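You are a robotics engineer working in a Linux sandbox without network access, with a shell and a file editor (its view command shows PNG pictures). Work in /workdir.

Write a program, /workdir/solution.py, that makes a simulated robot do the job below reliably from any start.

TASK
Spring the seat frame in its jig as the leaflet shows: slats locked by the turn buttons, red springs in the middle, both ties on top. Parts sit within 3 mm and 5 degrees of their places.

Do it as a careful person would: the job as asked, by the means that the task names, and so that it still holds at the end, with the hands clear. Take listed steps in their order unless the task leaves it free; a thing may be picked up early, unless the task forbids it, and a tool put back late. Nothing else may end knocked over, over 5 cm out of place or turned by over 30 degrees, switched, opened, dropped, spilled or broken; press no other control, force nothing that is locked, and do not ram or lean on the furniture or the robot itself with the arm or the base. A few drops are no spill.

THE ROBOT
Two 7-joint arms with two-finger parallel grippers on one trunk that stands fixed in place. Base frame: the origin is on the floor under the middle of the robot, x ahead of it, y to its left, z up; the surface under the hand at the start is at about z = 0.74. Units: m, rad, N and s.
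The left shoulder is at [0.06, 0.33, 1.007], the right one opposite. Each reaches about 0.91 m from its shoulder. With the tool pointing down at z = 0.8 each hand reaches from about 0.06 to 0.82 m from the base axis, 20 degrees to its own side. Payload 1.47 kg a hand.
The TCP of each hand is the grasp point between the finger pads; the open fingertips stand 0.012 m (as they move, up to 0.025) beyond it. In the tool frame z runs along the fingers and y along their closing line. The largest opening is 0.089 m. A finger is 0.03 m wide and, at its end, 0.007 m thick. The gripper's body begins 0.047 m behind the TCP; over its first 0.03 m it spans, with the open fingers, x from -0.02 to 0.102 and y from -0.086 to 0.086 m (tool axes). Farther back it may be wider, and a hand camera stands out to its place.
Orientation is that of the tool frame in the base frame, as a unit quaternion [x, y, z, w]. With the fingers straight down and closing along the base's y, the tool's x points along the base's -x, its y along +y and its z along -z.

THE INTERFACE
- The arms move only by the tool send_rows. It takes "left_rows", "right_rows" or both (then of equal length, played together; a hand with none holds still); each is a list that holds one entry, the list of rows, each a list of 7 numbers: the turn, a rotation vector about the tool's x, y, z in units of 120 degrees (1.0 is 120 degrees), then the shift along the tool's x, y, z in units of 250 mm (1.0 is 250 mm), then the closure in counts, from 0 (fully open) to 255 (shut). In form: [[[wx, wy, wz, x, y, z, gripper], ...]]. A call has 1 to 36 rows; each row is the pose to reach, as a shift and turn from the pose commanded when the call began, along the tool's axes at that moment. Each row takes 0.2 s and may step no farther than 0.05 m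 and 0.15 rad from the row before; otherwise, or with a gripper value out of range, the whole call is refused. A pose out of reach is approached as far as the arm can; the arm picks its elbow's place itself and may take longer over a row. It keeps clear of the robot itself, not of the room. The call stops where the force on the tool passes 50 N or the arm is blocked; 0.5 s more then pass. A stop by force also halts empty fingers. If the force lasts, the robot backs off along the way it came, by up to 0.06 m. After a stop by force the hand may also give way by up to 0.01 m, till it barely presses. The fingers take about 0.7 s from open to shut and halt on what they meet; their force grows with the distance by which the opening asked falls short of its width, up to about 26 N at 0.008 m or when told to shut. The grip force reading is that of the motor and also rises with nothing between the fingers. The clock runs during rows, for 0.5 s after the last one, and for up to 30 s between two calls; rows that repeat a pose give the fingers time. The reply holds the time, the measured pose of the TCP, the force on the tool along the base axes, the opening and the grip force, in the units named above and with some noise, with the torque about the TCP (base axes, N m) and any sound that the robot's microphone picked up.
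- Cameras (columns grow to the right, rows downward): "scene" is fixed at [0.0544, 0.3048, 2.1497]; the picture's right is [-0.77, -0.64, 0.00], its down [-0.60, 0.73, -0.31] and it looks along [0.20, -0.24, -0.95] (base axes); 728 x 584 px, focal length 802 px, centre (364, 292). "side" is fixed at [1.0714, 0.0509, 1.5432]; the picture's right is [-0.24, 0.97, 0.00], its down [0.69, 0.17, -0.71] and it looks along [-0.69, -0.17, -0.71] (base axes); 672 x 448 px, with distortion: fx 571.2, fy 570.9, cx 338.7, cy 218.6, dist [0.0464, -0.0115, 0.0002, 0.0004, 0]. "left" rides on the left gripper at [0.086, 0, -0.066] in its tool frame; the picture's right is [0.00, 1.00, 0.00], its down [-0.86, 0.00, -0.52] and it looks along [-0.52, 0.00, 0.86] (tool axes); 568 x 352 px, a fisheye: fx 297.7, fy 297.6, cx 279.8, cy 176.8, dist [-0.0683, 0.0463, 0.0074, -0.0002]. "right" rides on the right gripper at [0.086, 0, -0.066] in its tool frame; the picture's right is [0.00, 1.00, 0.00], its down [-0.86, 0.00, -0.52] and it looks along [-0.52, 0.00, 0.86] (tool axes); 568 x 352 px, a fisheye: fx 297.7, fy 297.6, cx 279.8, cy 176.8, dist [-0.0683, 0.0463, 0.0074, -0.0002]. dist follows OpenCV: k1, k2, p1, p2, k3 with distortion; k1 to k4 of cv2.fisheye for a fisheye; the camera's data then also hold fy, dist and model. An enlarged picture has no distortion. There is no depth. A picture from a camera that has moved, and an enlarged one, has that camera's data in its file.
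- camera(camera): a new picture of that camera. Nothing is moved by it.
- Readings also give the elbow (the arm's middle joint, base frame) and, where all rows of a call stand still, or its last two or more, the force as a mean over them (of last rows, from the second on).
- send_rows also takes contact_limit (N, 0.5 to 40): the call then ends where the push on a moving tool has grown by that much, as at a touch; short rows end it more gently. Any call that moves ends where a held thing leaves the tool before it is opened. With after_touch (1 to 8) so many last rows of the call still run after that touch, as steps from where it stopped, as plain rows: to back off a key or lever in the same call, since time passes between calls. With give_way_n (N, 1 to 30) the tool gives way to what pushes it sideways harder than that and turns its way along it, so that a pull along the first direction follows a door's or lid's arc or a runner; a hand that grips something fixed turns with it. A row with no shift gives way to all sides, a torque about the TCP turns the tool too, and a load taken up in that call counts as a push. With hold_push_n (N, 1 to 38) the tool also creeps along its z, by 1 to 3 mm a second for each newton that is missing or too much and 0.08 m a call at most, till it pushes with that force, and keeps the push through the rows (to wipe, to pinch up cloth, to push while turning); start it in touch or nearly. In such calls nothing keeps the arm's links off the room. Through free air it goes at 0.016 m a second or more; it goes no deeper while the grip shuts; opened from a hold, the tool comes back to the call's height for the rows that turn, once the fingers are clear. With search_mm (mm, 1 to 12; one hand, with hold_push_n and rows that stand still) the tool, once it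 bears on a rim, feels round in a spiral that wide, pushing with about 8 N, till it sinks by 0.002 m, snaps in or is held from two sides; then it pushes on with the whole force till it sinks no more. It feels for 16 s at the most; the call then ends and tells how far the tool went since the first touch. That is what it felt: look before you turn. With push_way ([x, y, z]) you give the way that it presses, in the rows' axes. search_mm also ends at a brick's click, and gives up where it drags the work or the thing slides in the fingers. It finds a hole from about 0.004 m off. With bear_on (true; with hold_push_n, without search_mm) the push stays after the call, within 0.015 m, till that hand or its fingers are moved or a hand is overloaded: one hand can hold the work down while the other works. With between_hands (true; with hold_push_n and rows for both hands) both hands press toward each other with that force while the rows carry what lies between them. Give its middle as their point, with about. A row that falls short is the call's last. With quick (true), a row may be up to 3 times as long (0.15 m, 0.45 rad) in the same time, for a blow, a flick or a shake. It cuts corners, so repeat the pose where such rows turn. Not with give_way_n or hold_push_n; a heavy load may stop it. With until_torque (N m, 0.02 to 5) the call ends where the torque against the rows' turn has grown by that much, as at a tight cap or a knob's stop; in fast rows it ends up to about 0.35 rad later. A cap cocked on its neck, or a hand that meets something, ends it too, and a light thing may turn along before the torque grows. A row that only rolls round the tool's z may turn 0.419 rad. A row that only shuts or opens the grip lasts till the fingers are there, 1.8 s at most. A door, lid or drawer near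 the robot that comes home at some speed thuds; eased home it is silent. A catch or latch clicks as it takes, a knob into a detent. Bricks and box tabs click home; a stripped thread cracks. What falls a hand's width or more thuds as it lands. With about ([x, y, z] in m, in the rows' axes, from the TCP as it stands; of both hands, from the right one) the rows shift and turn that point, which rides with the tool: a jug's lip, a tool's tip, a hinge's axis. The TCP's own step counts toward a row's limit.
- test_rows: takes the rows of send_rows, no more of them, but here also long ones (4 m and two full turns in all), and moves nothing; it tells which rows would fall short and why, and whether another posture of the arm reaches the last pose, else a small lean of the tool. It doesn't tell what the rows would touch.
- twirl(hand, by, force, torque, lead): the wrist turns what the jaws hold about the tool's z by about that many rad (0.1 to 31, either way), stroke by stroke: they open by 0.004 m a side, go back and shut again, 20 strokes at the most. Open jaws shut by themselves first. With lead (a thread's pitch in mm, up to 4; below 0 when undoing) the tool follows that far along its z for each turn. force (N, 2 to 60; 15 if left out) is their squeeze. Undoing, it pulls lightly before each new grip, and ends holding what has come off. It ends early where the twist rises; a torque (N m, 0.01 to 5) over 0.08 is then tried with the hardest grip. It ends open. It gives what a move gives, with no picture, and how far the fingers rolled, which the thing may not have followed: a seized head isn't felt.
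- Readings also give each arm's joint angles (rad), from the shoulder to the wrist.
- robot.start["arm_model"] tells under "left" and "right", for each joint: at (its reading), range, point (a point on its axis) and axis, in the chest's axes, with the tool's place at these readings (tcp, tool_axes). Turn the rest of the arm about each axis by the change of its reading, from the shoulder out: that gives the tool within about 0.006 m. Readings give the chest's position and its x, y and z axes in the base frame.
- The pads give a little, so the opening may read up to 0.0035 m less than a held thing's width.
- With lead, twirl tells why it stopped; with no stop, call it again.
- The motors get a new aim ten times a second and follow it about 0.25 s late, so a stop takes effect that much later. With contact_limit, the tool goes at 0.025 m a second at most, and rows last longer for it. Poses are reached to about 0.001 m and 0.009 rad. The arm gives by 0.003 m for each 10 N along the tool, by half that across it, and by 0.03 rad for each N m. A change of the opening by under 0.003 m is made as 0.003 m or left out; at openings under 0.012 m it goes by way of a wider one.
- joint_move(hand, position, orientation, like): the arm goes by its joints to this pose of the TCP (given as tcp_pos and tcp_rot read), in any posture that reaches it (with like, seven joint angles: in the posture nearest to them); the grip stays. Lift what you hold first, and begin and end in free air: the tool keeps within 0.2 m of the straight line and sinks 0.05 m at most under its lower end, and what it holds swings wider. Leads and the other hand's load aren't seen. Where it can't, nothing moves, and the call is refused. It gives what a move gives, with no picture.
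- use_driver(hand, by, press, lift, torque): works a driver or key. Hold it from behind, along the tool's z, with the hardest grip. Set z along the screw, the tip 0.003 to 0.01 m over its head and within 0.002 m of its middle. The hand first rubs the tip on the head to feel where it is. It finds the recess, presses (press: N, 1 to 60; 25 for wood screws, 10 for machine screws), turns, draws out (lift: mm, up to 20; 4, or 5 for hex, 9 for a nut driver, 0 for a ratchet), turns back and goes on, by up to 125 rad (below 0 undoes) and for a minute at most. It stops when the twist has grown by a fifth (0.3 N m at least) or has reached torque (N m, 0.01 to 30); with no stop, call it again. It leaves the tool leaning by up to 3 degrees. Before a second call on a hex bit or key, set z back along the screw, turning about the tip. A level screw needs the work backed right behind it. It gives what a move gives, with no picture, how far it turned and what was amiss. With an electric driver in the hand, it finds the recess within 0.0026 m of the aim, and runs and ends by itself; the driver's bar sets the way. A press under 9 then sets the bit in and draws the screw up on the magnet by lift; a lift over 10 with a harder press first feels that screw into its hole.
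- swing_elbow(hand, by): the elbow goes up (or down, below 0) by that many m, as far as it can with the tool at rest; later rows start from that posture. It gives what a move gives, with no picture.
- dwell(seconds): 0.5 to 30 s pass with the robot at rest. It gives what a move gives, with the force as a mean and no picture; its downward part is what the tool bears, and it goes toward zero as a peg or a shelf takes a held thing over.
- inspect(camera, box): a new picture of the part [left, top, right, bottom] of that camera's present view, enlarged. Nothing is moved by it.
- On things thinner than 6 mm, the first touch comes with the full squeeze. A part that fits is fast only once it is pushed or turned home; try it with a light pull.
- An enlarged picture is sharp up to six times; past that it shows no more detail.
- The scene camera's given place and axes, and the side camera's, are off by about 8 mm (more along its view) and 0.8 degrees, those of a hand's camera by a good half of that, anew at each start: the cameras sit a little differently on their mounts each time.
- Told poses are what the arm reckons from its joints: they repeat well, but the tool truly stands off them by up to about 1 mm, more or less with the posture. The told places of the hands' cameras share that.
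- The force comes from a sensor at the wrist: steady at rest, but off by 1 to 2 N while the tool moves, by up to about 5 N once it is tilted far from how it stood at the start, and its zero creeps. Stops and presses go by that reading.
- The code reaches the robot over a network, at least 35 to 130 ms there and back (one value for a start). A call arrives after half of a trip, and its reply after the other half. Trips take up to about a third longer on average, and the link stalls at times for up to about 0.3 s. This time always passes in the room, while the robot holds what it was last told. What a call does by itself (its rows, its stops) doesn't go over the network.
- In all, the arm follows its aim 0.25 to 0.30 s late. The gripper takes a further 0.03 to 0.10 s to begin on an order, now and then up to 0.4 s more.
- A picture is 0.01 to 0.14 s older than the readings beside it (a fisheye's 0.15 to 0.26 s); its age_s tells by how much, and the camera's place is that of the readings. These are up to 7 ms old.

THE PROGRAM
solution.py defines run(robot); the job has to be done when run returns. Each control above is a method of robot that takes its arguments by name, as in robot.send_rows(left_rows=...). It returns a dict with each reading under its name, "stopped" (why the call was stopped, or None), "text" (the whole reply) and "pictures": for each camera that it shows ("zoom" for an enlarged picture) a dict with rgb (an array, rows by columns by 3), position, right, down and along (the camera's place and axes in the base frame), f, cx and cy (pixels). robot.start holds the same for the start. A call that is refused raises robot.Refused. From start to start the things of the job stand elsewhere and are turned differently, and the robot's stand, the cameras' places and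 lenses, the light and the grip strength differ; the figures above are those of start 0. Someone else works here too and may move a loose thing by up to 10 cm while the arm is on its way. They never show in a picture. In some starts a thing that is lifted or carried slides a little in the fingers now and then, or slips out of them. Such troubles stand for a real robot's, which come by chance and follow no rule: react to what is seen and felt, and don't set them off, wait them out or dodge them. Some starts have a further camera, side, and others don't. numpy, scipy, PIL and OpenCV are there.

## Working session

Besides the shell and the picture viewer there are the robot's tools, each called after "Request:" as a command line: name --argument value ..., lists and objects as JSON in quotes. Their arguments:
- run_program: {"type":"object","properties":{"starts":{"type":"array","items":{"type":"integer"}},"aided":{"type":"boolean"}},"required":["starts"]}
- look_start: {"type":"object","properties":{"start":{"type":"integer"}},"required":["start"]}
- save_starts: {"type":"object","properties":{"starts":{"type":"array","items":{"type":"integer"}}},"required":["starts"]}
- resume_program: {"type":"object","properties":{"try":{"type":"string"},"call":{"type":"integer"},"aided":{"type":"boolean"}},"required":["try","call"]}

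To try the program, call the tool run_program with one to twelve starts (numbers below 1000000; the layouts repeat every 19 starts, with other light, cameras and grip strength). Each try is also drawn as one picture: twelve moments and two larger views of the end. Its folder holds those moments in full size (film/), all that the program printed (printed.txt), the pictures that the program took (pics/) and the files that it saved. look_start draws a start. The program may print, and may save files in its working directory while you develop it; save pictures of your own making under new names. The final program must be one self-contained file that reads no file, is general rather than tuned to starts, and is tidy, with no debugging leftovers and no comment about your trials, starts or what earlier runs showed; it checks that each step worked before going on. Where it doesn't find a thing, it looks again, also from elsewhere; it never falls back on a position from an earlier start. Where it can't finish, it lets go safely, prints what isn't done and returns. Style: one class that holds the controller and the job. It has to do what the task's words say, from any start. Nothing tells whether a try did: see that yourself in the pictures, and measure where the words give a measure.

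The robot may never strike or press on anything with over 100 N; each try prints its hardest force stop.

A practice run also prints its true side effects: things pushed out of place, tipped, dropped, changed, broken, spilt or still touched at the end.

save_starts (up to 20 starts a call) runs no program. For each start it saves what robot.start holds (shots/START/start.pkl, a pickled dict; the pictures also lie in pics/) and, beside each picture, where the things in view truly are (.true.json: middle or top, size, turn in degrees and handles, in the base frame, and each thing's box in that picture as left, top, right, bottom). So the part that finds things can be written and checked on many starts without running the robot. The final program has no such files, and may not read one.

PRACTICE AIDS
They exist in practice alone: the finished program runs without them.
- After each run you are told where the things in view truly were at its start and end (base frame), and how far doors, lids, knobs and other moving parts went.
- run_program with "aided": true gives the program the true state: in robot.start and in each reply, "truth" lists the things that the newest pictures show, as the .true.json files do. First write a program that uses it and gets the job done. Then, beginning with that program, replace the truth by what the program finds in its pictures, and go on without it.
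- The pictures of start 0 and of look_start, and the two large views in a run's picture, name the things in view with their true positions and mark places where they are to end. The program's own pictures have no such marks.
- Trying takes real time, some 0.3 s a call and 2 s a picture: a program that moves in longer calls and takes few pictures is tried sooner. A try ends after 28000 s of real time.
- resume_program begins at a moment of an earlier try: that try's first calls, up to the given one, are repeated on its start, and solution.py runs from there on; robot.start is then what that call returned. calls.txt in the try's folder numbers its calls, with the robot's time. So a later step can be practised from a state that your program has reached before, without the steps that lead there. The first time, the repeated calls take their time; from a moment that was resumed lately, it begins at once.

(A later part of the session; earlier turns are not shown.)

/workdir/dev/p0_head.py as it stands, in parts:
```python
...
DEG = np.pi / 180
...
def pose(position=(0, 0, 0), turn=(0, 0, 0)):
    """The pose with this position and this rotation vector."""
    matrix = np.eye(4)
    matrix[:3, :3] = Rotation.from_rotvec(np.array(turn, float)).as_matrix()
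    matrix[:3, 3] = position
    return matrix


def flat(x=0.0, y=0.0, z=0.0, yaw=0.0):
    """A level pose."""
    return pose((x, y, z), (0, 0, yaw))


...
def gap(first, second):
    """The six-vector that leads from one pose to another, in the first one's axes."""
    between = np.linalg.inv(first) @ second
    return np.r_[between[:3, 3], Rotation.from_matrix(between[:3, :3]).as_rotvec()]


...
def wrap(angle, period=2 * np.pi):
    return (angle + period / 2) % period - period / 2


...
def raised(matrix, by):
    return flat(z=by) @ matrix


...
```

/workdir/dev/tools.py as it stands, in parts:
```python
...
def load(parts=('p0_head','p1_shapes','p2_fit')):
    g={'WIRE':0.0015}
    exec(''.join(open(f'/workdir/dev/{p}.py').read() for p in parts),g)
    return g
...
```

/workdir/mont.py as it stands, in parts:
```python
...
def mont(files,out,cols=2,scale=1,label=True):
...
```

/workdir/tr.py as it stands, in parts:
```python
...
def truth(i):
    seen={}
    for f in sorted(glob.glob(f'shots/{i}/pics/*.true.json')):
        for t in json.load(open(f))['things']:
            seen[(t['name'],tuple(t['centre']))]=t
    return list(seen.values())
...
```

```bash
cd /workdir; for f in dev/tools.py dev/m2.py dev/base.py dev/e3.py mont.py tr.py; do echo "#### $f"; cat $f; done
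```

```text
#### dev/tools.py
import pickle,numpy as np,cv2,sys,glob,importlib
sys.path.insert(0,'/workdir')
from mont import mont
def load(parts=('p0_head','p1_shapes','p2_fit')):
    g={'WIRE':0.0015}
    exec(''.join(open(f'/workdir/dev/{p}.py').read() for p in parts),g)
    return g
def draw(g,view,items,scale=1.5,gain=1.2):
    im=cv2.resize(np.clip(view.rgb[:,:,::-1]*gain,0,255).astype(np.uint8),None,fx=scale,fy=scale,interpolation=cv2.INTER_CUBIC)
    m=cv2.resize(view.hidden,None,fx=scale,fy=scale)>0
    im[m]=im[m]//2+np.array([60,0,60],np.uint8)
    for model,T in items:
        p=g['probe'](view,model,T,0.0012)
        if p is None: continue
        ok=(abs(p.miss)<np.maximum(0.0006,p.pixel))&(p.strength>7)
        for q,o in zip(p.pixels,ok):
            cv2.circle(im,tuple(int(round(x)) for x in ((q+.5)*scale-.5)*16),18,(0,255,0) if o else (255,0,255),-1,cv2.LINE_AA,4)
    return im
#### dev/m2.py
from tools import *
g=load(); globals().update(g)
P=pickle.load(open('runs/008_start9/shots.pkl','rb')); F=P[0]['F']
FR=joined([frame_walls()]+[placed(button_walls(),flat(x,y)) for x,y in BUTTONS]); SL=slat_walls(); TI=tie_walls()
ims=[]
T0=flat(*F,0.782)
for k in (4,7):
    v=make_view(P[k]); r=fit([v],FR,T0,spread(6,1),10*MM); print(r.match,r.count,np.round(gap(T0,r.pose)*1e3,1))
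    ims.append(draw(g,v,[(FR,r.pose)]))
v=make_view(P[9]); T=flat(F[0]-.005,F[1]-.305,.76); r=fit([v],SL,T,spread(6,1),10*MM); print(r.match,r.count,np.round(gap(T,r.pose)*1e3,1)); ims.append(draw(g,v,[(SL,r.pose)]))
v=make_view(P[-1]); T=flat(F[0]-.015,F[1]+.396,.752); r=fit([v],TI,T,spread(6,1),10*MM); print(r.match,r.count,np.round(gap(T,r.pose)*1e3,1)); ims.append(draw(g,v,[(TI,r.pose)]))
mont(ims,'v/a.png',2)
#### dev/base.py
import numpy as np, pickle, cv2
from scipy.spatial.transform import Rotation as Rot
DOWN=np.diag([-1.,1,-1])
def rz(a): return Rot.from_rotvec([0,0,a]).as_matrix()
def down(yaw=0,pitch=0,roll=0): return rz(np.radians(yaw))@DOWN@Rot.from_rotvec([0,np.radians(pitch),0]).as_matrix()@Rot.from_rotvec([np.radians(roll),0,0]).as_matrix()
class B:
    def __init__(s,robot):
        s.r=robot; s.last=robot.start; s.grip={'left':0,'right':0}; s.pics=[]
        s.cmd={h:s.pose(h) for h in s.grip}
    def pose(s,h): return np.array(s.last[h+'_tcp_pos']),Rot.from_quat(s.last[h+'_tcp_rot']).as_matrix()
    def go(s,h,p=None,R=None,g=None,step=0.04,hold=0,quiet=False,**kw):
        p0,R0=s.cmd[h]
        p=p0 if p is None else np.array(p,float); R=R0 if R is None else R
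        if g is not None: s.grip[h]=g
        d=R0.T@(p-p0); w=Rot.from_matrix(R0.T@R).as_rotvec()
        n=int(max(1,np.ceil(np.linalg.norm(d)/step),np.ceil(np.linalg.norm(w)/0.13)))
        rows=[[*(w*k/n/np.radians(120)),*(d*k/n/.25),s.grip[h]] for k in list(range(1,n+1))+[n]*hold]
        r=s.r.send_rows(**{h+'_rows':[[list(map(float,x)) for x in rows]]},**kw); s.last=r
        pm,Rm=s.pose(h)
        s.cmd[h]=(p,R) if not r['stopped'] else (pm,Rm)
        if not quiet: print(h,'t',r['t'],'p',pm,'err mm',np.round((pm-p)*1e3,1),'mrad',np.round(Rot.from_matrix(Rm@R.T).as_rotvec()*1e3,1),'F',r[h+'_contact_force'],'M',r[h+'_moment'],'w',r[h+'_grip_width'],r[h+'_finger_force'],r['stopped'],list(r.get('pictures',{})))
        return r
    def shot(s,c,box=None,tag=''):
        r=s.r.camera(camera=c) if box is None else s.r.inspect(camera=c,box=box)
        p=r['pictures'][c if box is None else 'zoom']; p['cam']=c; p['tag']=tag; p['box']=box
        p['reading']={k:v for k,v in s.last.items() if k not in('pictures','arm_model')}; p['truth']=r.get('truth')
        s.pics.append(p); return p
    def save(s): pickle.dump(s.pics,open('shots.pkl','wb'))
    def zoom(s,h,pt,half,tag=''):
        p,R=s.pose(h); c=R.T@(np.array(pt)-p)-[0.086,0,-0.066]
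        x,y,z=c[1],-0.8566*c[0]-0.516*c[2],-0.516*c[0]+0.8566*c[2]
        r=np.hypot(x,y)+1e-9; th=np.arctan2(r,z); td=th*(1-0.0683*th**2+0.0463*th**4)
        u,v=279.8+297.7*td*x/r,176.8+297.7*td*y/r
        return s.shot(h,[int(max(0,u-half)),int(max(0,v-half)),int(min(568,u+half)),int(min(352,v+half))],tag)
    def szoom(s,c,pt,half,tag=''):
        k=s.r.start['pictures'][c]; d=np.array(pt)-k['position']; z=d@k['along']
        u,v=k['cx']+k['f']*(d@k['right'])/z,k['cy']+k['f']*(d@k['down'])/z
        H,W=k['rgb'].shape[:2]
        return s.shot(c,[int(max(0,u-half)),int(max(0,v-half)),int(min(W,u+half)),int(min(H,v+half))],tag)
def ext(w): return np.interp(w,[0,.008,.019,.03,.04,.054,.068,.0889],[.0241,.0245,.0248,.0245,.0238,.0219,.0187,.0119])
def cnt(w): return int(round((0.0889-w)/0.0889*255))
#### dev/e3.py
SH={'left':np.array([.06,.33]),'right':np.array([.06,-.33])}
def run(robot):
    b=B(robot)
    T=robot.start['truth']
    Fp=None
    for t in T:
        if 'front right' in t['name']: Fp=np.array(t['centre'][:2])+[0.091,0.062]
    yaw={'left':0,'right':0}
    def go(h,p,y,pitch=0,g=None,hold=1):
        p=np.array(p,float); p0=b.cmd[h][0]; y0=yaw[h]; n=int(abs(y-y0)//150)+1
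        for k in range(1,n+1):
            b.go(h,p0+(p-p0)*k/n,down(y0+(y-y0)*k/n,pitch),g=g,hold=hold if k==n else 0,quiet=k<n)
        yaw[h]=y
    for h,s in (('left',1),('right',-1)): go(h,[0.2,0.62*s,1.08],100*s)
    b.shot('scene',None,'full')
    for dy in (-0.3,0,0.3): b.szoom('scene',[Fp[0]-0.03,Fp[1]+dy,0.77],0.21*robot.start['pictures']['scene']['f']/(robot.start['pictures']['scene']['position'][2]-.75),'survey')
    BOX=[108,0,460,352]
    for h,s in (('right',-1),('left',1)):
        go(h,[*Fp,1.0],90*s)
        for y,pt in ((5,0),(90,0),(180,0),(180,30)):
            go(h,[Fp[0]-0.04*(pt>0),Fp[1],0.915-0.02*(pt>0)],y*s,pt); b.shot(h,BOX,'calib')
        go(h,[*Fp,0.95],120*s)
        if h=='right':
            go(h,[Fp[0]-0.17,Fp[1]-0.115,0.85],-90,g=cnt(0.046)); b.shot(h,BOX,'slat')
            go(h,[Fp[0]-0.005,Fp[1]-0.305,0.85],-180); b.shot(h,BOX,'slat')
            t=min([t for t in T if 'tie' in t['name']],key=lambda t:t['centre'][1])
            y=(t['yaw']+90)%180-90
            go(h,[*t['centre'][:2],0.87],y-180,g=cnt(0.035)); b.shot(h,BOX,'tie')
            go(h,[*t['centre'][:2],0.87],y-90,g=0); b.shot(h,BOX,'tie')
        else:
            for d,y in (((-0.15,0.31),40),((-0.037,0.225),90),((0.014,0.31),180)):
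                go(h,[*(Fp+d),0.875],y,g=cnt(0.07)); b.shot(h,BOX,'spring')
            go(h,[*(Fp+[-0.015,0.396]),0.875],180); b.shot(h,BOX,'tie')
        go(h,[0.2,0.62*s,1.08],100*s,g=0)
    for p in b.pics: p['F']=Fp; p['truth']=T
    b.save()
#### mont.py
import sys,cv2,numpy as np
def mont(files,out,cols=2,scale=1,label=True):
    ims=[cv2.imread(f) if isinstance(f,str) else f for f in files]
    h=max(i.shape[0] for i in ims); w=max(i.shape[1] for i in ims)
    o=[]
    for f,i in zip(files,ims):
        c=np.zeros((h,w,3),np.uint8); c[:i.shape[0],:i.shape[1]]=i
        if scale!=1: c=cv2.resize(c,None,fx=scale,fy=scale,interpolation=cv2.INTER_AREA if scale<1 else cv2.INTER_CUBIC)
        if label and isinstance(f,str): cv2.putText(c,f.split('/')[-1][:-4],(4,14),0,0.45,(0,255,255),1)
        o.append(c)
    while len(o)%cols: o.append(o[0]*0)
    cv2.imwrite(out,np.vstack([np.hstack(o[k:k+cols]) for k in range(0,len(o),cols)]))
if __name__=='__main__':
    mont(sys.argv[4:],sys.argv[1],int(sys.argv[2]),float(sys.argv[3]))
#### tr.py
import json,glob
def truth(i):
    seen={}
    for f in sorted(glob.glob(f'shots/{i}/pics/*.true.json')):
        for t in json.load(open(f))['things']:
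            seen[(t['name'],tuple(t['centre']))]=t
    return list(seen.values())
if __name__=='__main__':
  for i in range(19):
    print('---',i)
    T=truth(i)
    for n in sorted(set(t['name'] for t in T)):
        print('  ',n,[ (*t['centre'],t.get('yaw',t.get('now')),t.get('tilt')) for t in T if t['name']==n])
```

View /workdir/start0/pics/000_scene.png

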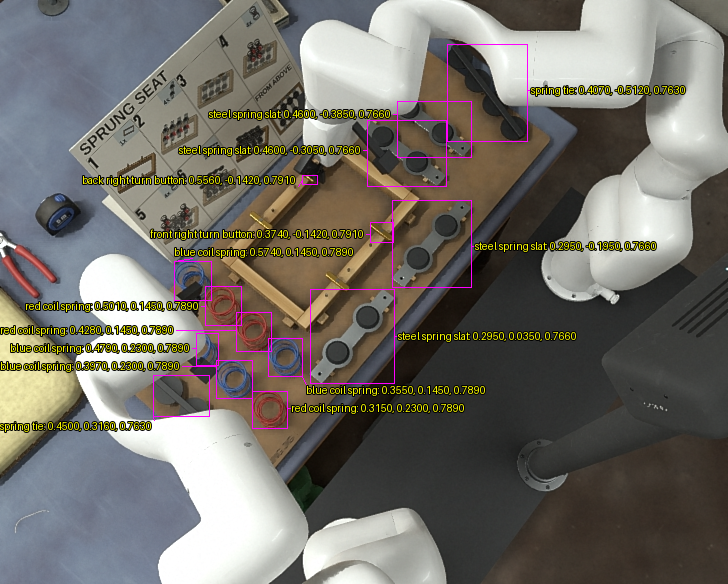

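```bash
cd /workdir; python3 - <<'E'
import pickle
P=pickle.load(open('runs/007_start1/shots.pkl','rb'))
for i,p in enumerate(P): print(i,p['cam'],p['tag'],p['box'],p['rgb'].shape,round(p['f']))
P=pickle.load(open('runs/008_start9/shots.pkl','rb'))
for i,p in enumerate(P): print(i,p['cam'],p['tag'],p['box'],p['rgb'].shape,round(p['f']))
for t in P[0]['truth']: print(t)
E
```

```text
0 right button top [210, 36, 350, 176] (568, 568, 3) 1071
1 right button front [209, 177, 349, 317] (568, 568, 3) 1073
2 right button side [210, 175, 350, 315] (568, 568, 3) 1076
3 right slat side [201, 134, 361, 294] (568, 568, 3) 961
4 right  [0, 0, 568, 352] (568, 568, 3) 132
5 right slat in hand [108, 0, 460, 352] (568, 568, 3) 346
6 right slat over pins [108, 0, 460, 352] (568, 568, 3) 346
7 side  [307, 175, 447, 315] (448, 672, 3) 1936
8 right slat on pins [108, 0, 460, 352] (568, 568, 3) 346
9 side  [307, 175, 447, 315] (448, 672, 3) 1936
10 scene  None (584, 728, 3) 802
11 right tie [108, 0, 460, 352] (568, 568, 3) 346
12 right tie in hand [108, 0, 460, 352] (568, 568, 3) 346
13 side  [260, 95, 460, 295] (448, 672, 3) 1356
14 scene  [393, 165, 593, 365] (584, 728, 3) 2343
15 side  [260, 95, 460, 295] (448, 672, 3) 1356
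16 left spring in hand [108, 0, 460, 352] (568, 568, 3) 346
17 left spring in hand [108, 0, 460, 352] (568, 568, 3) 346
18 side  [282, 51, 392, 161] (448, 672, 3) 2473
19 scene  [124, 174, 234, 284] (584, 728, 3) 4259
0 scene full None (584, 728, 3) 583
1 scene survey [454, 146, 672, 365] (584, 728, 3) 1554
2 scene survey [300, 148, 518, 366] (584, 728, 3) 1561
3 scene survey [146, 149, 364, 368] (584, 728, 3) 1554
4 right calib [108, 0, 460, 352] (568, 568, 3) 346
5 right calib [108, 0, 460, 352] (568, 568, 3) 346
6 right calib [108, 0, 460, 352] (568, 568, 3) 346
7 right calib [108, 0, 460, 352] (568, 568, 3) 346
8 right slat [108, 0, 460, 352] (568, 568, 3) 346
9 right slat [108, 0, 460, 352] (568, 568, 3) 346
10 right tie [108, 0, 460, 352] (568, 568, 3) 346
11 right tie [108, 0, 460, 352] (568, 568, 3) 346
12 left calib [108, 0, 460, 352] (568, 568, 3) 346
13 left calib [108, 0, 460, 352] (568, 568, 3) 346
14 left calib [108, 0, 460, 352] (568, 568, 3) 346
15 left calib [108, 0, 460, 352] (568, 568, 3) 346
16 left spring [108, 0, 460, 352] (568, 568, 3) 346
17 left spring [108, 0, 460, 352] (568, 568, 3) 346
18 left spring [108, 0, 460, 352] (568, 568, 3) 346
19 left tie [108, 0, 460, 352] (568, 568, 3) 346
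{'name': 'steel spring slat', 'centre': [0.345, 0.035, 0.766], 'size': [0.054, 0.204, 0.012], 'yaw': 0.0, 'tilt': 0, 'foot_top_z': [0.76, 0.772]}
{'name': 'steel spring slat', 'centre': [0.345, -0.195, 0.766], 'size': [0.054, 0.204, 0.012], 'yaw': 0.0, 'tilt': 0, 'foot_top_z': [0.76, 0.772]}
{'name': 'steel spring slat', 'centre': [0.51, -0.305, 0.766], 'size': [0.054, 0.204, 0.012], 'yaw': -90.0, 'tilt': 0, 'foot_top_z': [0.76, 0.772]}
{'name': 'steel spring slat', 'centre': [0.51, -0.385, 0.766], 'size': [0.054, 0.204, 0.012], 'yaw': -90.0, 'tilt': 0, 'foot_top_z': [0.76, 0.772]}
{'name': 'blue coil spring', 'centre': [0.405, 0.145, 0.789], 'size': [0.054, 0.052, 0.075], 'yaw': -90.0, 'tilt': 0, 'foot_top_z': [0.752, 0.827]}
{'name': 'blue coil spring', 'centre': [0.447, 0.23, 0.789], 'size': [0.054, 0.052, 0.075], 'yaw': -50.0, 'tilt': 0, 'foot_top_z': [0.752, 0.827]}
{'name': 'red coil spring', 'centre': [0.365, 0.23, 0.789], 'size': [0.054, 0.052, 0.075], 'yaw': -10.0, 'tilt': 0, 'foot_top_z': [0.752, 0.827]}
{'name': 'red coil spring', 'centre': [0.478, 0.145, 0.789], 'size': [0.054, 0.052, 0.075], 'yaw': 30.0, 'tilt': 0, 'foot_top_z': [0.752, 0.827]}
{'name': 'red coil spring', 'centre': [0.551, 0.145, 0.789], 'size': [0.054, 0.052, 0.075], 'yaw': 70.0, 'tilt': 0, 'foot_top_z': [0.752, 0.827]}
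{'name': 'red coil spring', 'centre': [0.611, 0.23, 0.789], 'size': [0.054, 0.052, 0.075], 'yaw': 110.0, 'tilt': 0, 'foot_top_z': [0.752, 0.827]}
{'name': 'blue coil spring', 'centre': [0.529, 0.23, 0.789], 'size': [0.054, 0.052, 0.075], 'yaw': 150.0, 'tilt': 0, 'foot_top_z': [0.752, 0.827]}
{'name': 'blue coil spring', 'centre': [0.624, 0.145, 0.789], 'size': [0.054, 0.052, 0.075], 'yaw': -170.0, 'tilt': 0, 'foot_top_z': [0.752, 0.827]}
{'name': 'spring tie', 'centre': [0.5, 0.316, 0.763], 'size': [0.238, 0.052, 0.022], 'yaw': 0.0, 'tilt': 0, 'foot_top_z': [0.752, 0.774]}
{'name': 'spring tie', 'centre': [0.488, -0.541, 0.757], 'size': [0.238, 0.052, 0.022], 'yaw': -178.0, 'tilt': 22, 'foot_top_z': [0.737, 0.776]}
{'name': 'front right turn button', 'centre': [0.424, -0.142, 0.791], 'moves': 'turns', 'axis': [0.0, 0.0, -1.0], 'pivot': [0.424, -0.142, 0.786], 'now': -0.0, 'shut_open': [0.0, 90.0]}
{'name': 'front left turn button', 'centre': [0.424, -0.018, 0.791], 'moves': 'turns', 'axis': [0.0, 0.0, -1.0], 'pivot': [0.424, -0.018, 0.786], 'now': -0.0, 'shut_open': [0.0, 90.0]}
```

```bash
cd /workdir; python3 - <<'E'
import pickle,cv2
from mont import mont
P=pickle.load(open('runs/007_start1/shots.pkl','rb'))
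mont([P[i]['rgb'][:,:,::-1].copy() for i in (0,1,2,3,6,12)],'v/a.png',3,0.9)
mont([P[i]['rgb'][:,:,::-1].copy() for i in (16,18,19,13)],'v/b.png',2,0.95)
E
```

```text
(no output)
```

View /workdir/v/a.png

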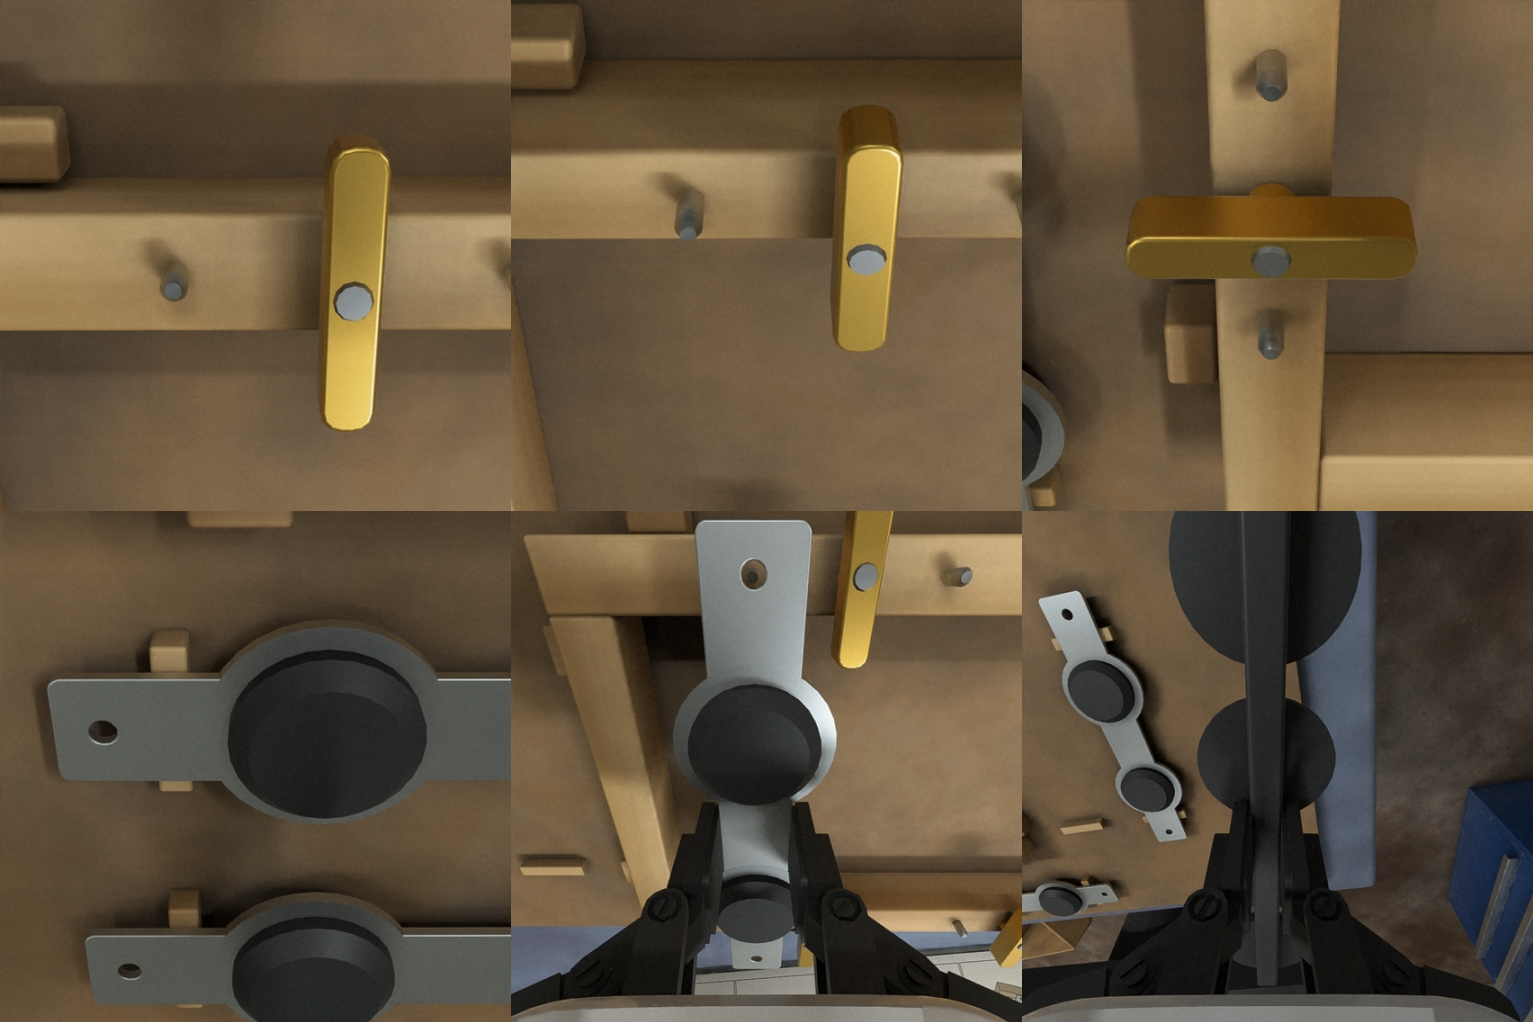

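View /workdir/v/b.png

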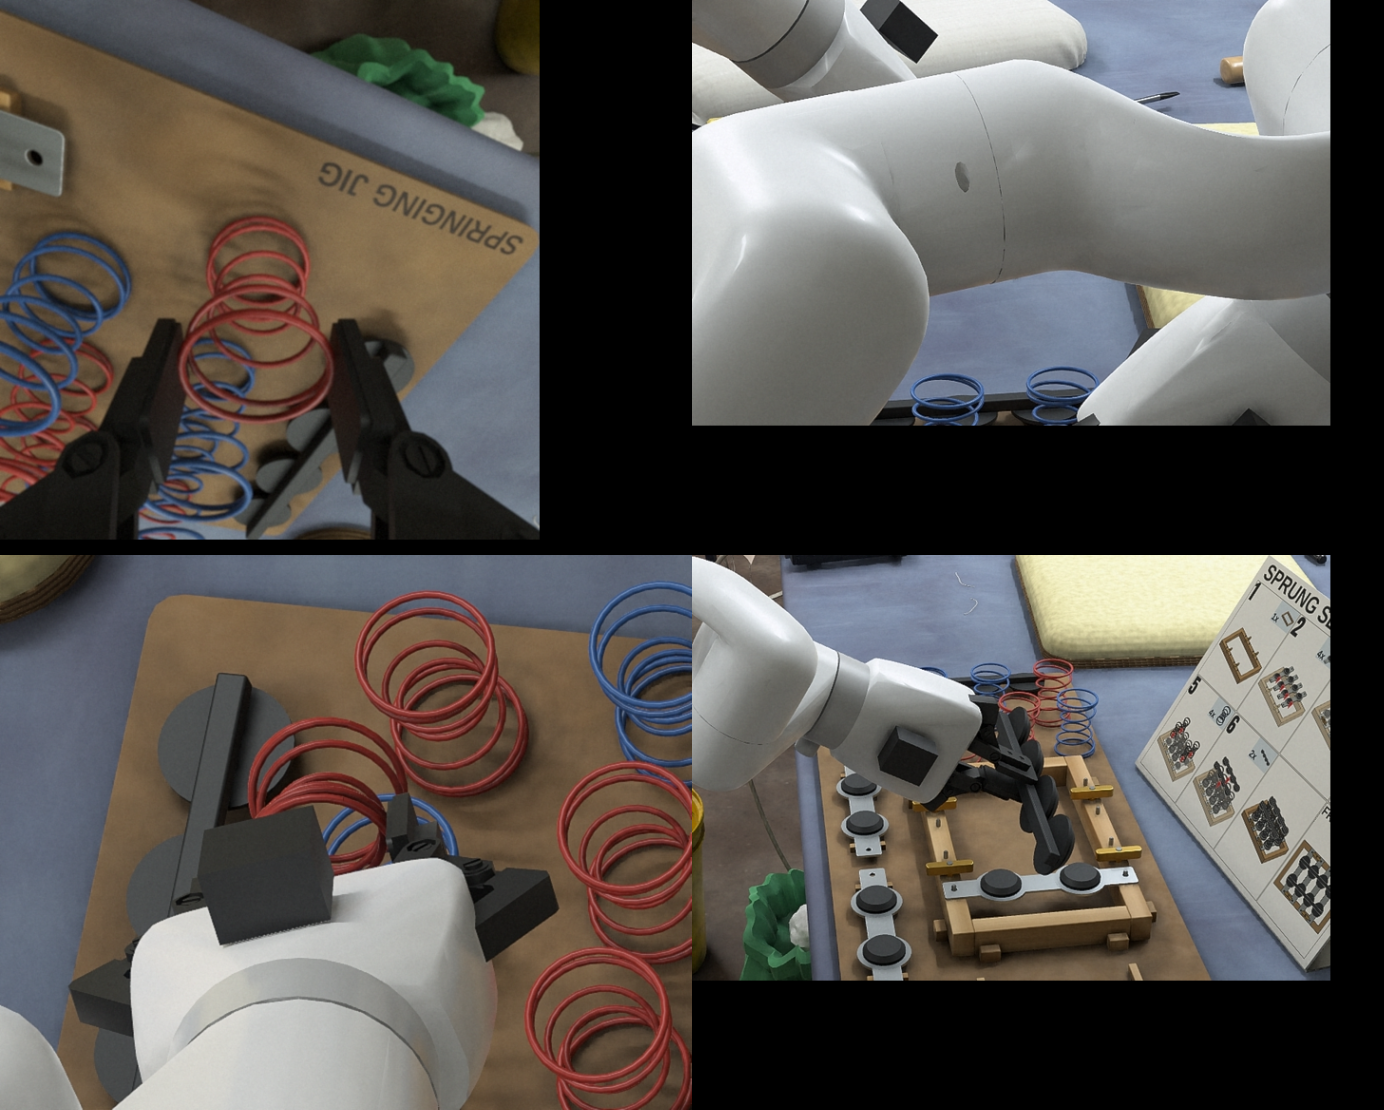

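```bash
cd /workdir; python3 - <<'E'
import pickle,cv2,numpy as np,glob
from tr import truth
from mont import mont
for i in range(19):
    T=truth(i)
    F=None
    for t in T:
        if 'button' in t['name']:
            F=np.array(t['centre'][:2])+[0.091 if 'front' in t['name'] else -0.091,0.062 if 'right' in t['name'] else -0.062]
    s=pickle.load(open(f'shots/{i}/start.pkl','rb'))
    print(i,np.round(F,3),list(s['pictures']),np.round(s['pictures']['scene']['position'],2),round(s['pictures']['scene']['f']),sorted(set(t['name'] for t in T if not any(k in t['name'] for k in('spring','button')))))
P=pickle.load(open('runs/008_start0/shots.pkl','rb'))
s=pickle.load(open(f'shots/0/start.pkl','rb'))
mont([P[0]['rgb'][:,:,::-1].copy(),s['pictures']['side']['rgb'][:,:,::-1].copy()],'v/a.png',2)
E
```

```text
0 [ 0.465 -0.08 ] ['scene', 'right', 'left', 'side'] [0.05 0.3  2.15] 802 []
1 [0.615 0.02 ] ['scene', 'right', 'left', 'side'] [ 0.1  -0.04  2.18] 802 []
2 [ 0.515 -0.03 ] ['scene', 'right', 'left', 'side'] [0.17 0.13 1.87] 651 []
3 [ 0.615 -0.08 ] ['scene', 'right', 'left', 'side'] [0.27 0.4  1.92] 702 []
4 [0.565 0.02 ] ['scene', 'right', 'left', 'side'] [0.31 0.04 1.87] 691 []
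5 [0.515 0.02 ] ['scene', 'right', 'left', 'side'] [0.92 0.1  2.15] 802 []
6 [0.565 0.02 ] ['scene', 'right', 'left', 'side'] [0.14 0.2  1.81] 692 []
7 [ 0.565 -0.13 ] ['scene', 'right', 'left', 'side'] [ 0.28 -0.04  1.86] 594 []
8 [0.515 0.02 ] ['scene', 'right', 'left', 'side'] [ 0.82 -0.06  2.16] 802 []
9 [ 0.515 -0.08 ] ['scene', 'right', 'left', 'side'] [0.21 0.01 1.87] 583 []
10 [0.565 0.07 ] ['scene', 'right', 'left', 'side'] [0.27 0.35 1.81] 671 []
11 [ 0.565 -0.08 ] ['scene', 'right', 'left', 'side'] [ 0.92 -0.14  2.14] 802 []
12 [ 0.565 -0.03 ] ['scene', 'right', 'left', 'side'] [0.23 0.04 1.86] 689 []
13 [ 0.565 -0.03 ] ['scene', 'right', 'left', 'side'] [ 0.13 -0.15  2.19] 802 []
14 [ 0.615 -0.03 ] ['scene', 'right', 'left', 'side'] [0.34 0.16 1.87] 551 []
15 [ 0.565 -0.08 ] ['scene', 'right', 'left', 'side'] [ 0.27 -0.04  1.87] 699 []
16 [ 0.615 -0.08 ] ['scene', 'right', 'left', 'side'] [ 0.34 -0.24  1.86] 583 []
17 [0.515 0.02 ] ['scene', 'right', 'left', 'side'] [0.62 0.32 1.8 ] 655 []
18 [ 0.565 -0.08 ] ['scene', 'right', 'left', 'side'] [0.72 0.04 1.83] 669 []
```

View /workdir/v/a.png

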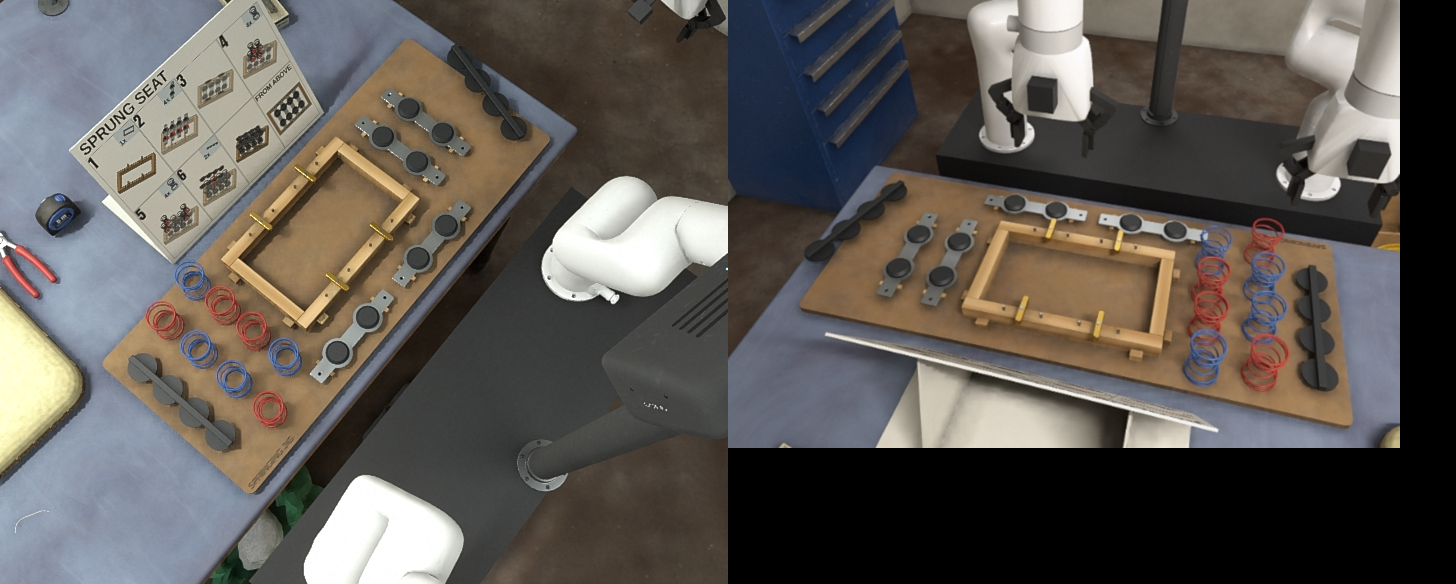

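```bash
cd /workdir; python3 - <<'E'
import pickle,cv2,numpy as np
P=pickle.load(open('runs/008_start0/shots.pkl','rb'))
s=pickle.load(open(f'shots/0/start.pkl','rb'))
def ray(p,u,v):
    d=np.array(p['along'])+np.array(p['right'])*(u-p['cx'])/p['f']+np.array(p['down'])*(v-p['cy'])/p['f']
    return np.array(p['position']),d/np.linalg.norm(d)
a,d=ray(P[0],69,152); b,e=ray(s['pictures']['side'],488,430)
t=np.linalg.lstsq(np.c_[d,-e],b-a,rcond=None)[0]; F=np.r_[P[0]['F'],0]
print('top',a+d*t[0]-F,b+e*t[1]-F)
for uv in ((174,263),(328,116),(253,494),(104,358),(552,138),(407,38),(577,130)):
    a,d=ray(P[0],*uv); print(uv,a+d*(0.745-a[2])/d[2]-F)
a,d=ray(P[0],320,236); print(a+d*(0.782-a[2])/d[2]-F)
E
```

```text
top [0.3342451  0.21581095 1.00813297] [0.33334132 0.21230996 1.00806153]
(174, 263) [0.18833884 0.2138915  0.745     ]
(328, 116) [ 0.1670761  -0.20492697  0.745     ]
(253, 494) [-0.20477251  0.4319537   0.745     ]
(104, 358) [0.15989715 0.42512568 0.745     ]
(552, 138) [-0.20403373 -0.44699294  0.745     ]
(407, 38) [ 0.15894941 -0.44615341  0.745     ]
(577, 130) [-0.23181979 -0.49273507  0.745     ]
[0.00226689 0.01005907 0.782     ]
```

```bash
cd /workdir; cat > dev/e4.py <<'E'

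import pickle
SIDE={'left':1,'right':-1}
DOWN=np.diag([-1.,1,-1,1])
def tool(x,y,z,yaw,pitch=0): return flat(x,y,z,yaw)@DOWN@pose(turn=(0,pitch,0))
def tool_yaw(m): return np.arctan2(-m[0,1],m[1,1])
def azimuth(h,m): return np.arctan2(m[1,3]-0.33*SIDE[h],m[0,3]-0.06)
def stretch(h,p): return np.linalg.norm(np.array(p)-(0.06,0.33*SIDE[h],0.742))
def ext(w): return np.interp(w,[0,.008,.019,.03,.04,.054,.068,.0889],[.0241,.0245,.0248,.0245,.0238,.0219,.0187,.0119])
class C:
    def __init__(s,robot):
        s.robot=robot; s.reading=robot.start; s.closure={h:0 for h in SIDE}; s.pics=[]
    def tcp(s,h):
        m=pose(s.reading[h+'_tcp_pos']); m[:3,:3]=Rotation.from_quat(s.reading[h+'_tcp_rot']).as_matrix(); return m
    def wrist_at(s,h,t):
        n=s.tcp(h)
        return wrap(s.reading[h+'_joint angles'][6]+SIDE[h]*(tool_yaw(t)-azimuth(h,t)-tool_yaw(n)+azimuth(h,n)))
    def move(s,h,t,opening=None,step=0.035,rate=0.12,tag=None,**kw):
        if opening is not None: s.closure[h]=int(np.clip(round((0.0889-opening)/0.000349),0,255))
        n0=s.tcp(h)
        swing=SIDE[h]*(s.wrist_at(h,t)-s.reading[h+'_joint angles'][6])+azimuth(h,t)-azimuth(h,n0)
        rest=gap(n0,flat(yaw=-swing)@t)[3:]
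        n=int(max(1,np.ceil(np.linalg.norm(t[:3,3]-n0[:3,3])/step),np.ceil((abs(swing)+np.linalg.norm(rest))/rate)))
        path=[]
        for k in np.arange(1,n+1)/n:
            m=flat(yaw=k*swing)@n0@pose(turn=k*rest); m[:3,3]=n0[:3,3]+k*(t[:3,3]-n0[:3,3]); path.append(m)
        per=24 if abs(swing)>2.5 else 36
        for i in range(0,n,per):
            o=s.tcp(h); rows=[]
            for m in path[i:i+per]:
                g=gap(o,m); rows.append([*map(float,g[3:]/(120*DEG)),*map(float,g[:3]/.25),s.closure[h]])
            s.reading=s.robot.send_rows(**{h+'_rows':[rows]},**kw)
            if s.reading['stopped']: break
        r=s.reading
        if tag or (r['stopped'] and not kw): print(tag,h[0],'z',r[h+'_tcp_pos'][2],'err',np.round(gap(t,s.tcp(h))*1e3,1),'F',r[h+'_contact_force'],'M',r[h+'_moment'][2],'w',r[h+'_grip_width'],'j7',r[h+'_joint angles'][6],(r['stopped'] or '')[:30],'SOUND' if 'heard' in r['text'] or 'sound' in r['text'] else '')
        return r['stopped']
    def jaws(s,h,w,tag=None):
        s.closure[h]=int(np.clip(round((0.0889-w)/0.000349),0,255))
        s.reading=r=s.robot.send_rows(**{h+'_rows':[[[0,0,0,0,0,0,s.closure[h]]]]})
        if tag: print(tag,'w',r[h+'_grip_width'],r[h+'_finger_force'],'F',r[h+'_contact_force'],r['stopped'])
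    def shot(s,c,box,tag):
        r=s.robot.inspect(camera=c,box=box); p=r['pictures']['zoom']
        p.update(cam=c,tag=tag,box=box,reading={k:v for k,v in s.reading.items() if k not in('pictures','arm_model','truth')},truth=r.get('truth')); s.pics.append(p); return r.get('truth')
    def szoom(s,pt,half,tag):
        k=s.robot.start['pictures']['scene']; d=np.array(pt)-k['position']; z=d@k['along']
        u,v=k['cx']+k['f']*(d@k['right'])/z,k['cy']+k['f']*(d@k['down'])/z; half*=k['f']/z; H,W=k['rgb'].shape[:2]
        return s.shot('scene',[int(max(0,u-half)),int(max(0,v-half)),int(min(W,u+half)),int(min(H,v+half))],tag)
    def park(s,h):
        m=s.tcp(h)
        if m[2,3]<0.93: s.move(h,raised(m,0.93-m[2,3]))
        t=tool(0.2,0.62*SIDE[h],1.08,SIDE[h]*180*DEG)
        az=azimuth(h,t)
        if s.robot.start is not s.reading and abs(s.tcp(h)[1,3])>-1 and s.used.get(h): s.move(h,t)
        s.used[h]=1
        s.reading=s.robot.joint_move(hand=h,position=list(t[:3,3]),orientation=list(Rotation.from_matrix(t[:3,:3]).as_quat()),like=[-SIDE[h]*az,-0.3,0,2.0,0,1.45,wrap(-177.5*DEG+SIDE[h]*(tool_yaw(t)-az))])
        print('park',h,s.reading[h+'_joint angles'],s.reading['stopped'])
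    def yaw(s,h,p,opts):
        ok=[y for y in opts if abs(s.wrist_at(h,tool(*p,0.8,y*DEG)))<168*DEG]
        return ok[0]*DEG
BOX=[108,0,460,352]
def run(robot):
    c=C(robot); c.used={}
    for t in robot.start['truth']:
        if 'button' in t['name']: F=np.array(t['centre'][:2])+[0.091 if 'front' in t['name'] else -0.091,0.062 if 'right' in t['name'] else -0.062]
    for h in SIDE: c.park(h)
    def survey(tag):
        T=[]
        for dy in (-0.3,0,0.3): T+=c.szoom([F[0]-0.03,F[1]+dy,0.77],0.21,tag)
        return T
    T=survey('survey0')
    cur=[None]
    def use(h):
        if cur[0] not in (None,h): c.park(cur[0])
        cur[0]=h
    def transfer(h,kind,p,py,pz,w,q,qy,qz,hi):
        use(h)
        y=c.yaw(h,p,py)
        c.move(h,tool(*p,max(pz+0.04,0.92),y),opening=w); c.move(h,tool(*p,pz+0.04,y)); c.shot(h,BOX,kind+' hover')
        c.move(h,tool(*p,pz,y),step=0.004,contact_limit=4); c.jaws(h,0,kind+' grip')
        c.move(h,tool(*p,hi,y),step=0.02)
        y=c.yaw(h,q,qy)
        c.move(h,tool(*q,hi,y),step=0.025); c.move(h,tool(*q,qz+0.016,y),step=0.02); c.move(h,tool(*q,qz+0.016,y),tag='over'); c.shot(h,BOX,kind+' over')
        c.move(h,tool(*q,qz-0.003,y),step=0.002,contact_limit=4,tag='seat %.4f'%qz)
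        c.jaws(h,w); c.move(h,raised(c.tcp(h),0.04),step=0.02); c.shot(h,BOX,kind+' done')
        c.move(h,raised(c.tcp(h),max(0.001,0.92-c.tcp(h)[2,3])))
    try:
        for d,py,y,h in (((-.005,-.225),(0,180),-.093,'right'),((-.005,-.305),(0,180),-.031,'right'),((-.17,-.115),(-90,90),.031,'right'),((-.17,.115),(90,-90),.093,'left')):
            transfer(h,'slat',F+d,py,0.7806,0.042,F+(0,y),(0,180),0.8026,0.865)
        for x,y in ((-.091,.062),(.091,.062),(-.091,-.062),(.091,-.062)):
            p=F+(x,y); h=min(SIDE,key=lambda h:stretch(h,(*p,0.81))); use(h)
            y0=0 if h=='right' else np.pi
            c.move(h,tool(*p,0.92,y0),opening=0.024); c.move(h,tool(*p,0.84,y0)); c.shot(h,BOX,'button')
            c.move(h,tool(*p,0.813,y0),step=0.004,contact_limit=4,tag='b down'); c.jaws(h,0,'b grip')
            c.move(h,tool(*p,0.813,y0-45*DEG),rate=0.06,tag='b 45',until_torque=0.6)
            c.move(h,tool(*p,0.813,y0-90*DEG),rate=0.06,tag='b 90',until_torque=0.6)
            c.jaws(h,0.022); c.move(h,raised(c.tcp(h),0.03),step=0.02); T2=c.shot(h,BOX,'button done'); print([(t['name'][:10],t['now']) for t in T2 if 'now' in t])
            c.move(h,raised(c.tcp(h),0.08))
        c.park(cur[0]); cur[0]=None; survey('survey1')
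        for kind,d,q,h in (('red',(-.037,.225),(.042,-.031),'left'),('red',(.036,.225),(-.042,-.031),'left'),('red',(.096,.31),(.042,.031),'left'),('red',(-.15,.31),(-.042,.031),'left'),
                ('blue',(-.11,.225),(.042,-.093),'right'),('blue',(-.068,.31),(-.042,-.093),'left'),('blue',(.109,.225),(.042,.093),'left'),('blue',(.014,.31),(-.042,.093),'left')):
            transfer(h,kind,F+d,(0,180),0.8375,0.068,F+q,(90,-90),0.8705,0.96)
        c.park(cur[0]); cur[0]=None; survey('survey2')
        ties=sorted({tuple(t['centre']):t for t in T if 'tie' in t['name']}.values(),key=lambda t:t['centre'][1])
        for t,h,x in zip(ties,('right','left'),(.042,-.042)):
            y=(t['yaw']+90)%180-90
            transfer(h,'tie',t['centre'][:2],(y,y+180),0.7899,0.032,F+(x,0),(90,-90),0.7899-0.761+0.860,0.92)
        c.park(cur[0]); survey('survey3')
    finally:
        for p in c.pics: p['F']=F
        pickle.dump(c.pics,open('shots.pkl','wb'))
E
cat dev/p0_head.py dev/e4.py > solution.py
```

```text
(no output)
```

Request:
run_program --starts '[0]' --aided true

```text
start 0: the program ran to its end; ended at 497 s after 300 calls; force stops 0; side effects: none; picture: runs/009_start0/film.png
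truly, at the start (base frame, m): steel spring slat middle [0.295, 0.035, 0.766], turned 0.0 degrees; steel spring slat middle [0.295, -0.195, 0.766], turned 0.0 degrees; steel spring slat middle [0.46, -0.305, 0.766], turned -90.0 degrees; steel spring slat middle [0.46, -0.385, 0.766], turned -90.0 degrees; blue coil spring middle [0.355, 0.145, 0.789], turned -90.0 degrees; blue coil spring middle [0.397, 0.23, 0.789], turned -50.0 degrees; red coil spring middle [0.315, 0.23, 0.789], turned -10.0 degrees; red coil spring middle [0.428, 0.145, 0.789], turned 30.0 degrees; red coil spring middle [0.501, 0.145, 0.789], turned 70.0 degrees; red coil spring middle [0.561, 0.23, 0.789], turned 110.0 degrees; blue coil spring middle [0.479, 0.23, 0.789], turned 150.0 degrees; blue coil spring middle [0.574, 0.145, 0.789], turned -170.0 degrees; spring tie middle [0.45, 0.316, 0.763], turned 0.0 degrees; spring tie middle [0.407, -0.512, 0.763], turned 161.0 degrees; front right turn button middle [0.374, -0.142, 0.791], turned to 0.0 degrees (shut 0.0, open 90.0); back right turn button middle [0.556, -0.142, 0.791], turned to 0.0 degrees (shut 0.0, open 90.0)
truly, at the end (base frame, m): steel spring slat middle [0.296, 0.034, 0.766], turned 2.0 degrees; steel spring slat middle [0.465, -0.049, 0.788], turned 90.0 degrees; steel spring slat middle [0.466, -0.173, 0.788], turned 90.0 degrees; steel spring slat middle [0.461, -0.335, 0.764], turned -90.0 degrees; blue coil spring middle [0.507, -0.174, 0.823], turned 0.0 degrees; blue coil spring middle [0.423, -0.173, 0.823], turned 41.0 degrees; red coil spring middle [0.422, -0.049, 0.823], turned 81.0 degrees; red coil spring middle [0.508, -0.111, 0.789], turned 126.0 degrees; red coil spring middle [0.423, -0.109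, 0.789], turned 163.0 degrees; red coil spring middle [0.507, -0.049, 0.823], turned -160.0 degrees; blue coil spring middle [0.421, 0.014, 0.789], turned -126.0 degrees; blue coil spring middle [0.578, 0.15, 0.789], turned 158.0 degrees; spring tie middle [0.423, -0.081, 0.862], turned -90.0 degrees; spring tie middle [0.508, -0.08, 0.862], turned 90.0 degrees; yellow air stapler magazine slide middle [0.314, 0.818, 0.762], slid to 0.0 (shut 0.0, open 0.11); yellow air stapler trigger middle [0.364, 0.864, 0.762], turned to -0.0 degrees (shut 0.0, open 14.0)
truly, parts that move: front right turn button turns from 0 (shut) to 90 (open) degrees: 0 at the start, 0 to 89.8 on the way, 89.8 at the end; back right turn button turns from 0 (shut) to 90 (open) degrees: 0 at the start, 0 to 89.8 on the way, 89.8 at the end; yellow air stapler magazine slide slides from 0 (shut) to 110 (open) mm: 0 at the start, 0 to 0 on the way, 0 at the end; yellow air stapler trigger turns from 0 (shut) to 14 (open) degrees: -0 at the start, -0 to -0 on the way, -0 at the end; front left turn button turns from 0 (shut) to 90 (open) degrees: 0 at the start, 0 to 90 on the way, 90 at the end; back left turn button turns from 0 (shut) to 90 (open) degrees: 0 at the start, 0 to 89.7 on the way, 89.7 at the end
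l z 0.8757 err [-0.4  0.1 -8.2 -7.1 -4.2 -2.8] F [0.1, 0.5, -0.2] M 0.02 w 0.05 j7 -0.67 stopped in row 8 (left hand):  
red grip w 0.0518 25.3 F [-0.2, 0.6, 0.3] None
over l z 0.8881 err [ 0.2 -0.6 -1.6  1.4 -4.2  2.8] F [-0.1, 0.0, -0.4] M 0.03 w 0.0518 j7 -0.571  
seat 0.8705 l z 0.8707 err [ 0.   0.6 -3.2 -4.2  1.4 -7.1] F [0.2, 0.7, 0.2] M 0.01 w 0.0518 j7 -0.553 stopped in row 11 (left hand): 
park left [-1.065, -0.534, -0.045, 2.211, -0.017, 1.463, -1.105] None
blue grip w 0.0518 25.3 F [-0.1, 0.3, 2.4] None
over r z 0.886 err [ 0.4 -0.3  0.5  2.8 -0.   2.8] F [0.0, 0.1, -0.5] M 0.0 w 0.0518 j7 1.969  
seat 0.8705 r z 0.8718 err [-0.4 -0.4 -4.3  4.2  1.4 -5.7] F [-0.5, 0.1, 1.0] M 0.0 w 0.0518 j7 1.991 stopped in row 10 (right hand) 
park right [-1.065, -0.531, -0.042, 2.21, -0.021, 1.463, -1.098] None
blue grip w 0.0518 26.2 F [-0.1, 0.4, 0.0] None
over l z 0.8873 err [-0.6  0.1 -0.8  5.7 -0.   1.4] F [0.2, 0.6, -0.4] M 0.02 w 0.0518 j7 -0.44  
seat 0.8705 l z 0.8714 err [ 1.2 -0.3 -3.9 -0.  -8.5 -7.1] F [0.5, 0.7, 0.7] M 0.03 w 0.0518 j7 -0.428 stopped in row 10 (left hand): 
blue grip w 0.0518 26.2 F [0.2, 0.6, -0.4] None
None l z 0.9433 err [ 1.3 -0.8 16.7  2.  -8.   0. ] F [-0.1, 0.3, -0.1] M 0.03 w 0.0119 j7 -2.637 stopped in row 7 (left hand):  
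over l z 0.8862 err [-0.4  0.3  0.3  0.   2.8  1.4] F [0.3, 0.2, -0.3] M 0.0 w 0.0 j7 -0.803  
seat 0.8705 l z 0.8676 err [ 0.   0.3 -0.1  0.   0.   1.4] F [-0.3, 0.5, -0.1] M 0.02 w 0.0 j7 -0.791  
blue grip w 0.0511 25.7 F [0.1, 0.5, -0.2] None
over l z 0.8872 err [ 0.3 -0.1 -0.7 -4.2 -1.4  2.8] F [0.0, 0.0, -0.2] M 0.03 w 0.0511 j7 -0.719  
seat 0.8705 l z 0.8673 err [ 0.1 -0.3  0.2  1.4  4.2 -5.7] F [-0.1, 0.6, -0.7] M 0.02 w 0.0511 j7 -0.688  
park left [-1.063, -0.532, -0.042, 2.21, -0.026, 1.461, -1.096] None
tie grip w 0.0119 26.0 F [-1.6, 0.3, 5.0] None
over r z 0.905 err [-0.1  0.5 -0.1 -1.4  1.4 -2.8] F [-0.2, 0.3, -1.4] M 0.0 w 0.0119 j7 2.365  
seat 0.8889 r z 0.889 err [ 0.4 -0.4 -3.1 -1.4  4.2 -5.7] F [0.0, 0.1, 0.0] M 0.01 w 0.0119 j7 2.384 stopped in row 10 (right hand) 
park right [-1.065, -0.531, -0.04, 2.208, -0.019, 1.464, -1.093] None
tie grip w 0.0119 26.4 F [0.1, 0.8, 0.0] None
over l z 0.9047 err [ 0.   0.   0.2 -1.4 -4.2  2.8] F [0.1, 0.5, -0.8] M 0.01 w 0.0119 j7 -0.365  
seat 0.8889 l z 0.8932 err [ 0.2 -0.2 -7.3  4.2  1.4 -5.7] F [-0.2, 0.5, 0.4] M 0.02 w 0.0119 j7 -0.347 stopped in row 9 (left hand):  
park left [-1.056, -0.531, -0.049, 2.208, -0.023, 1.464, -1.101] None
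```

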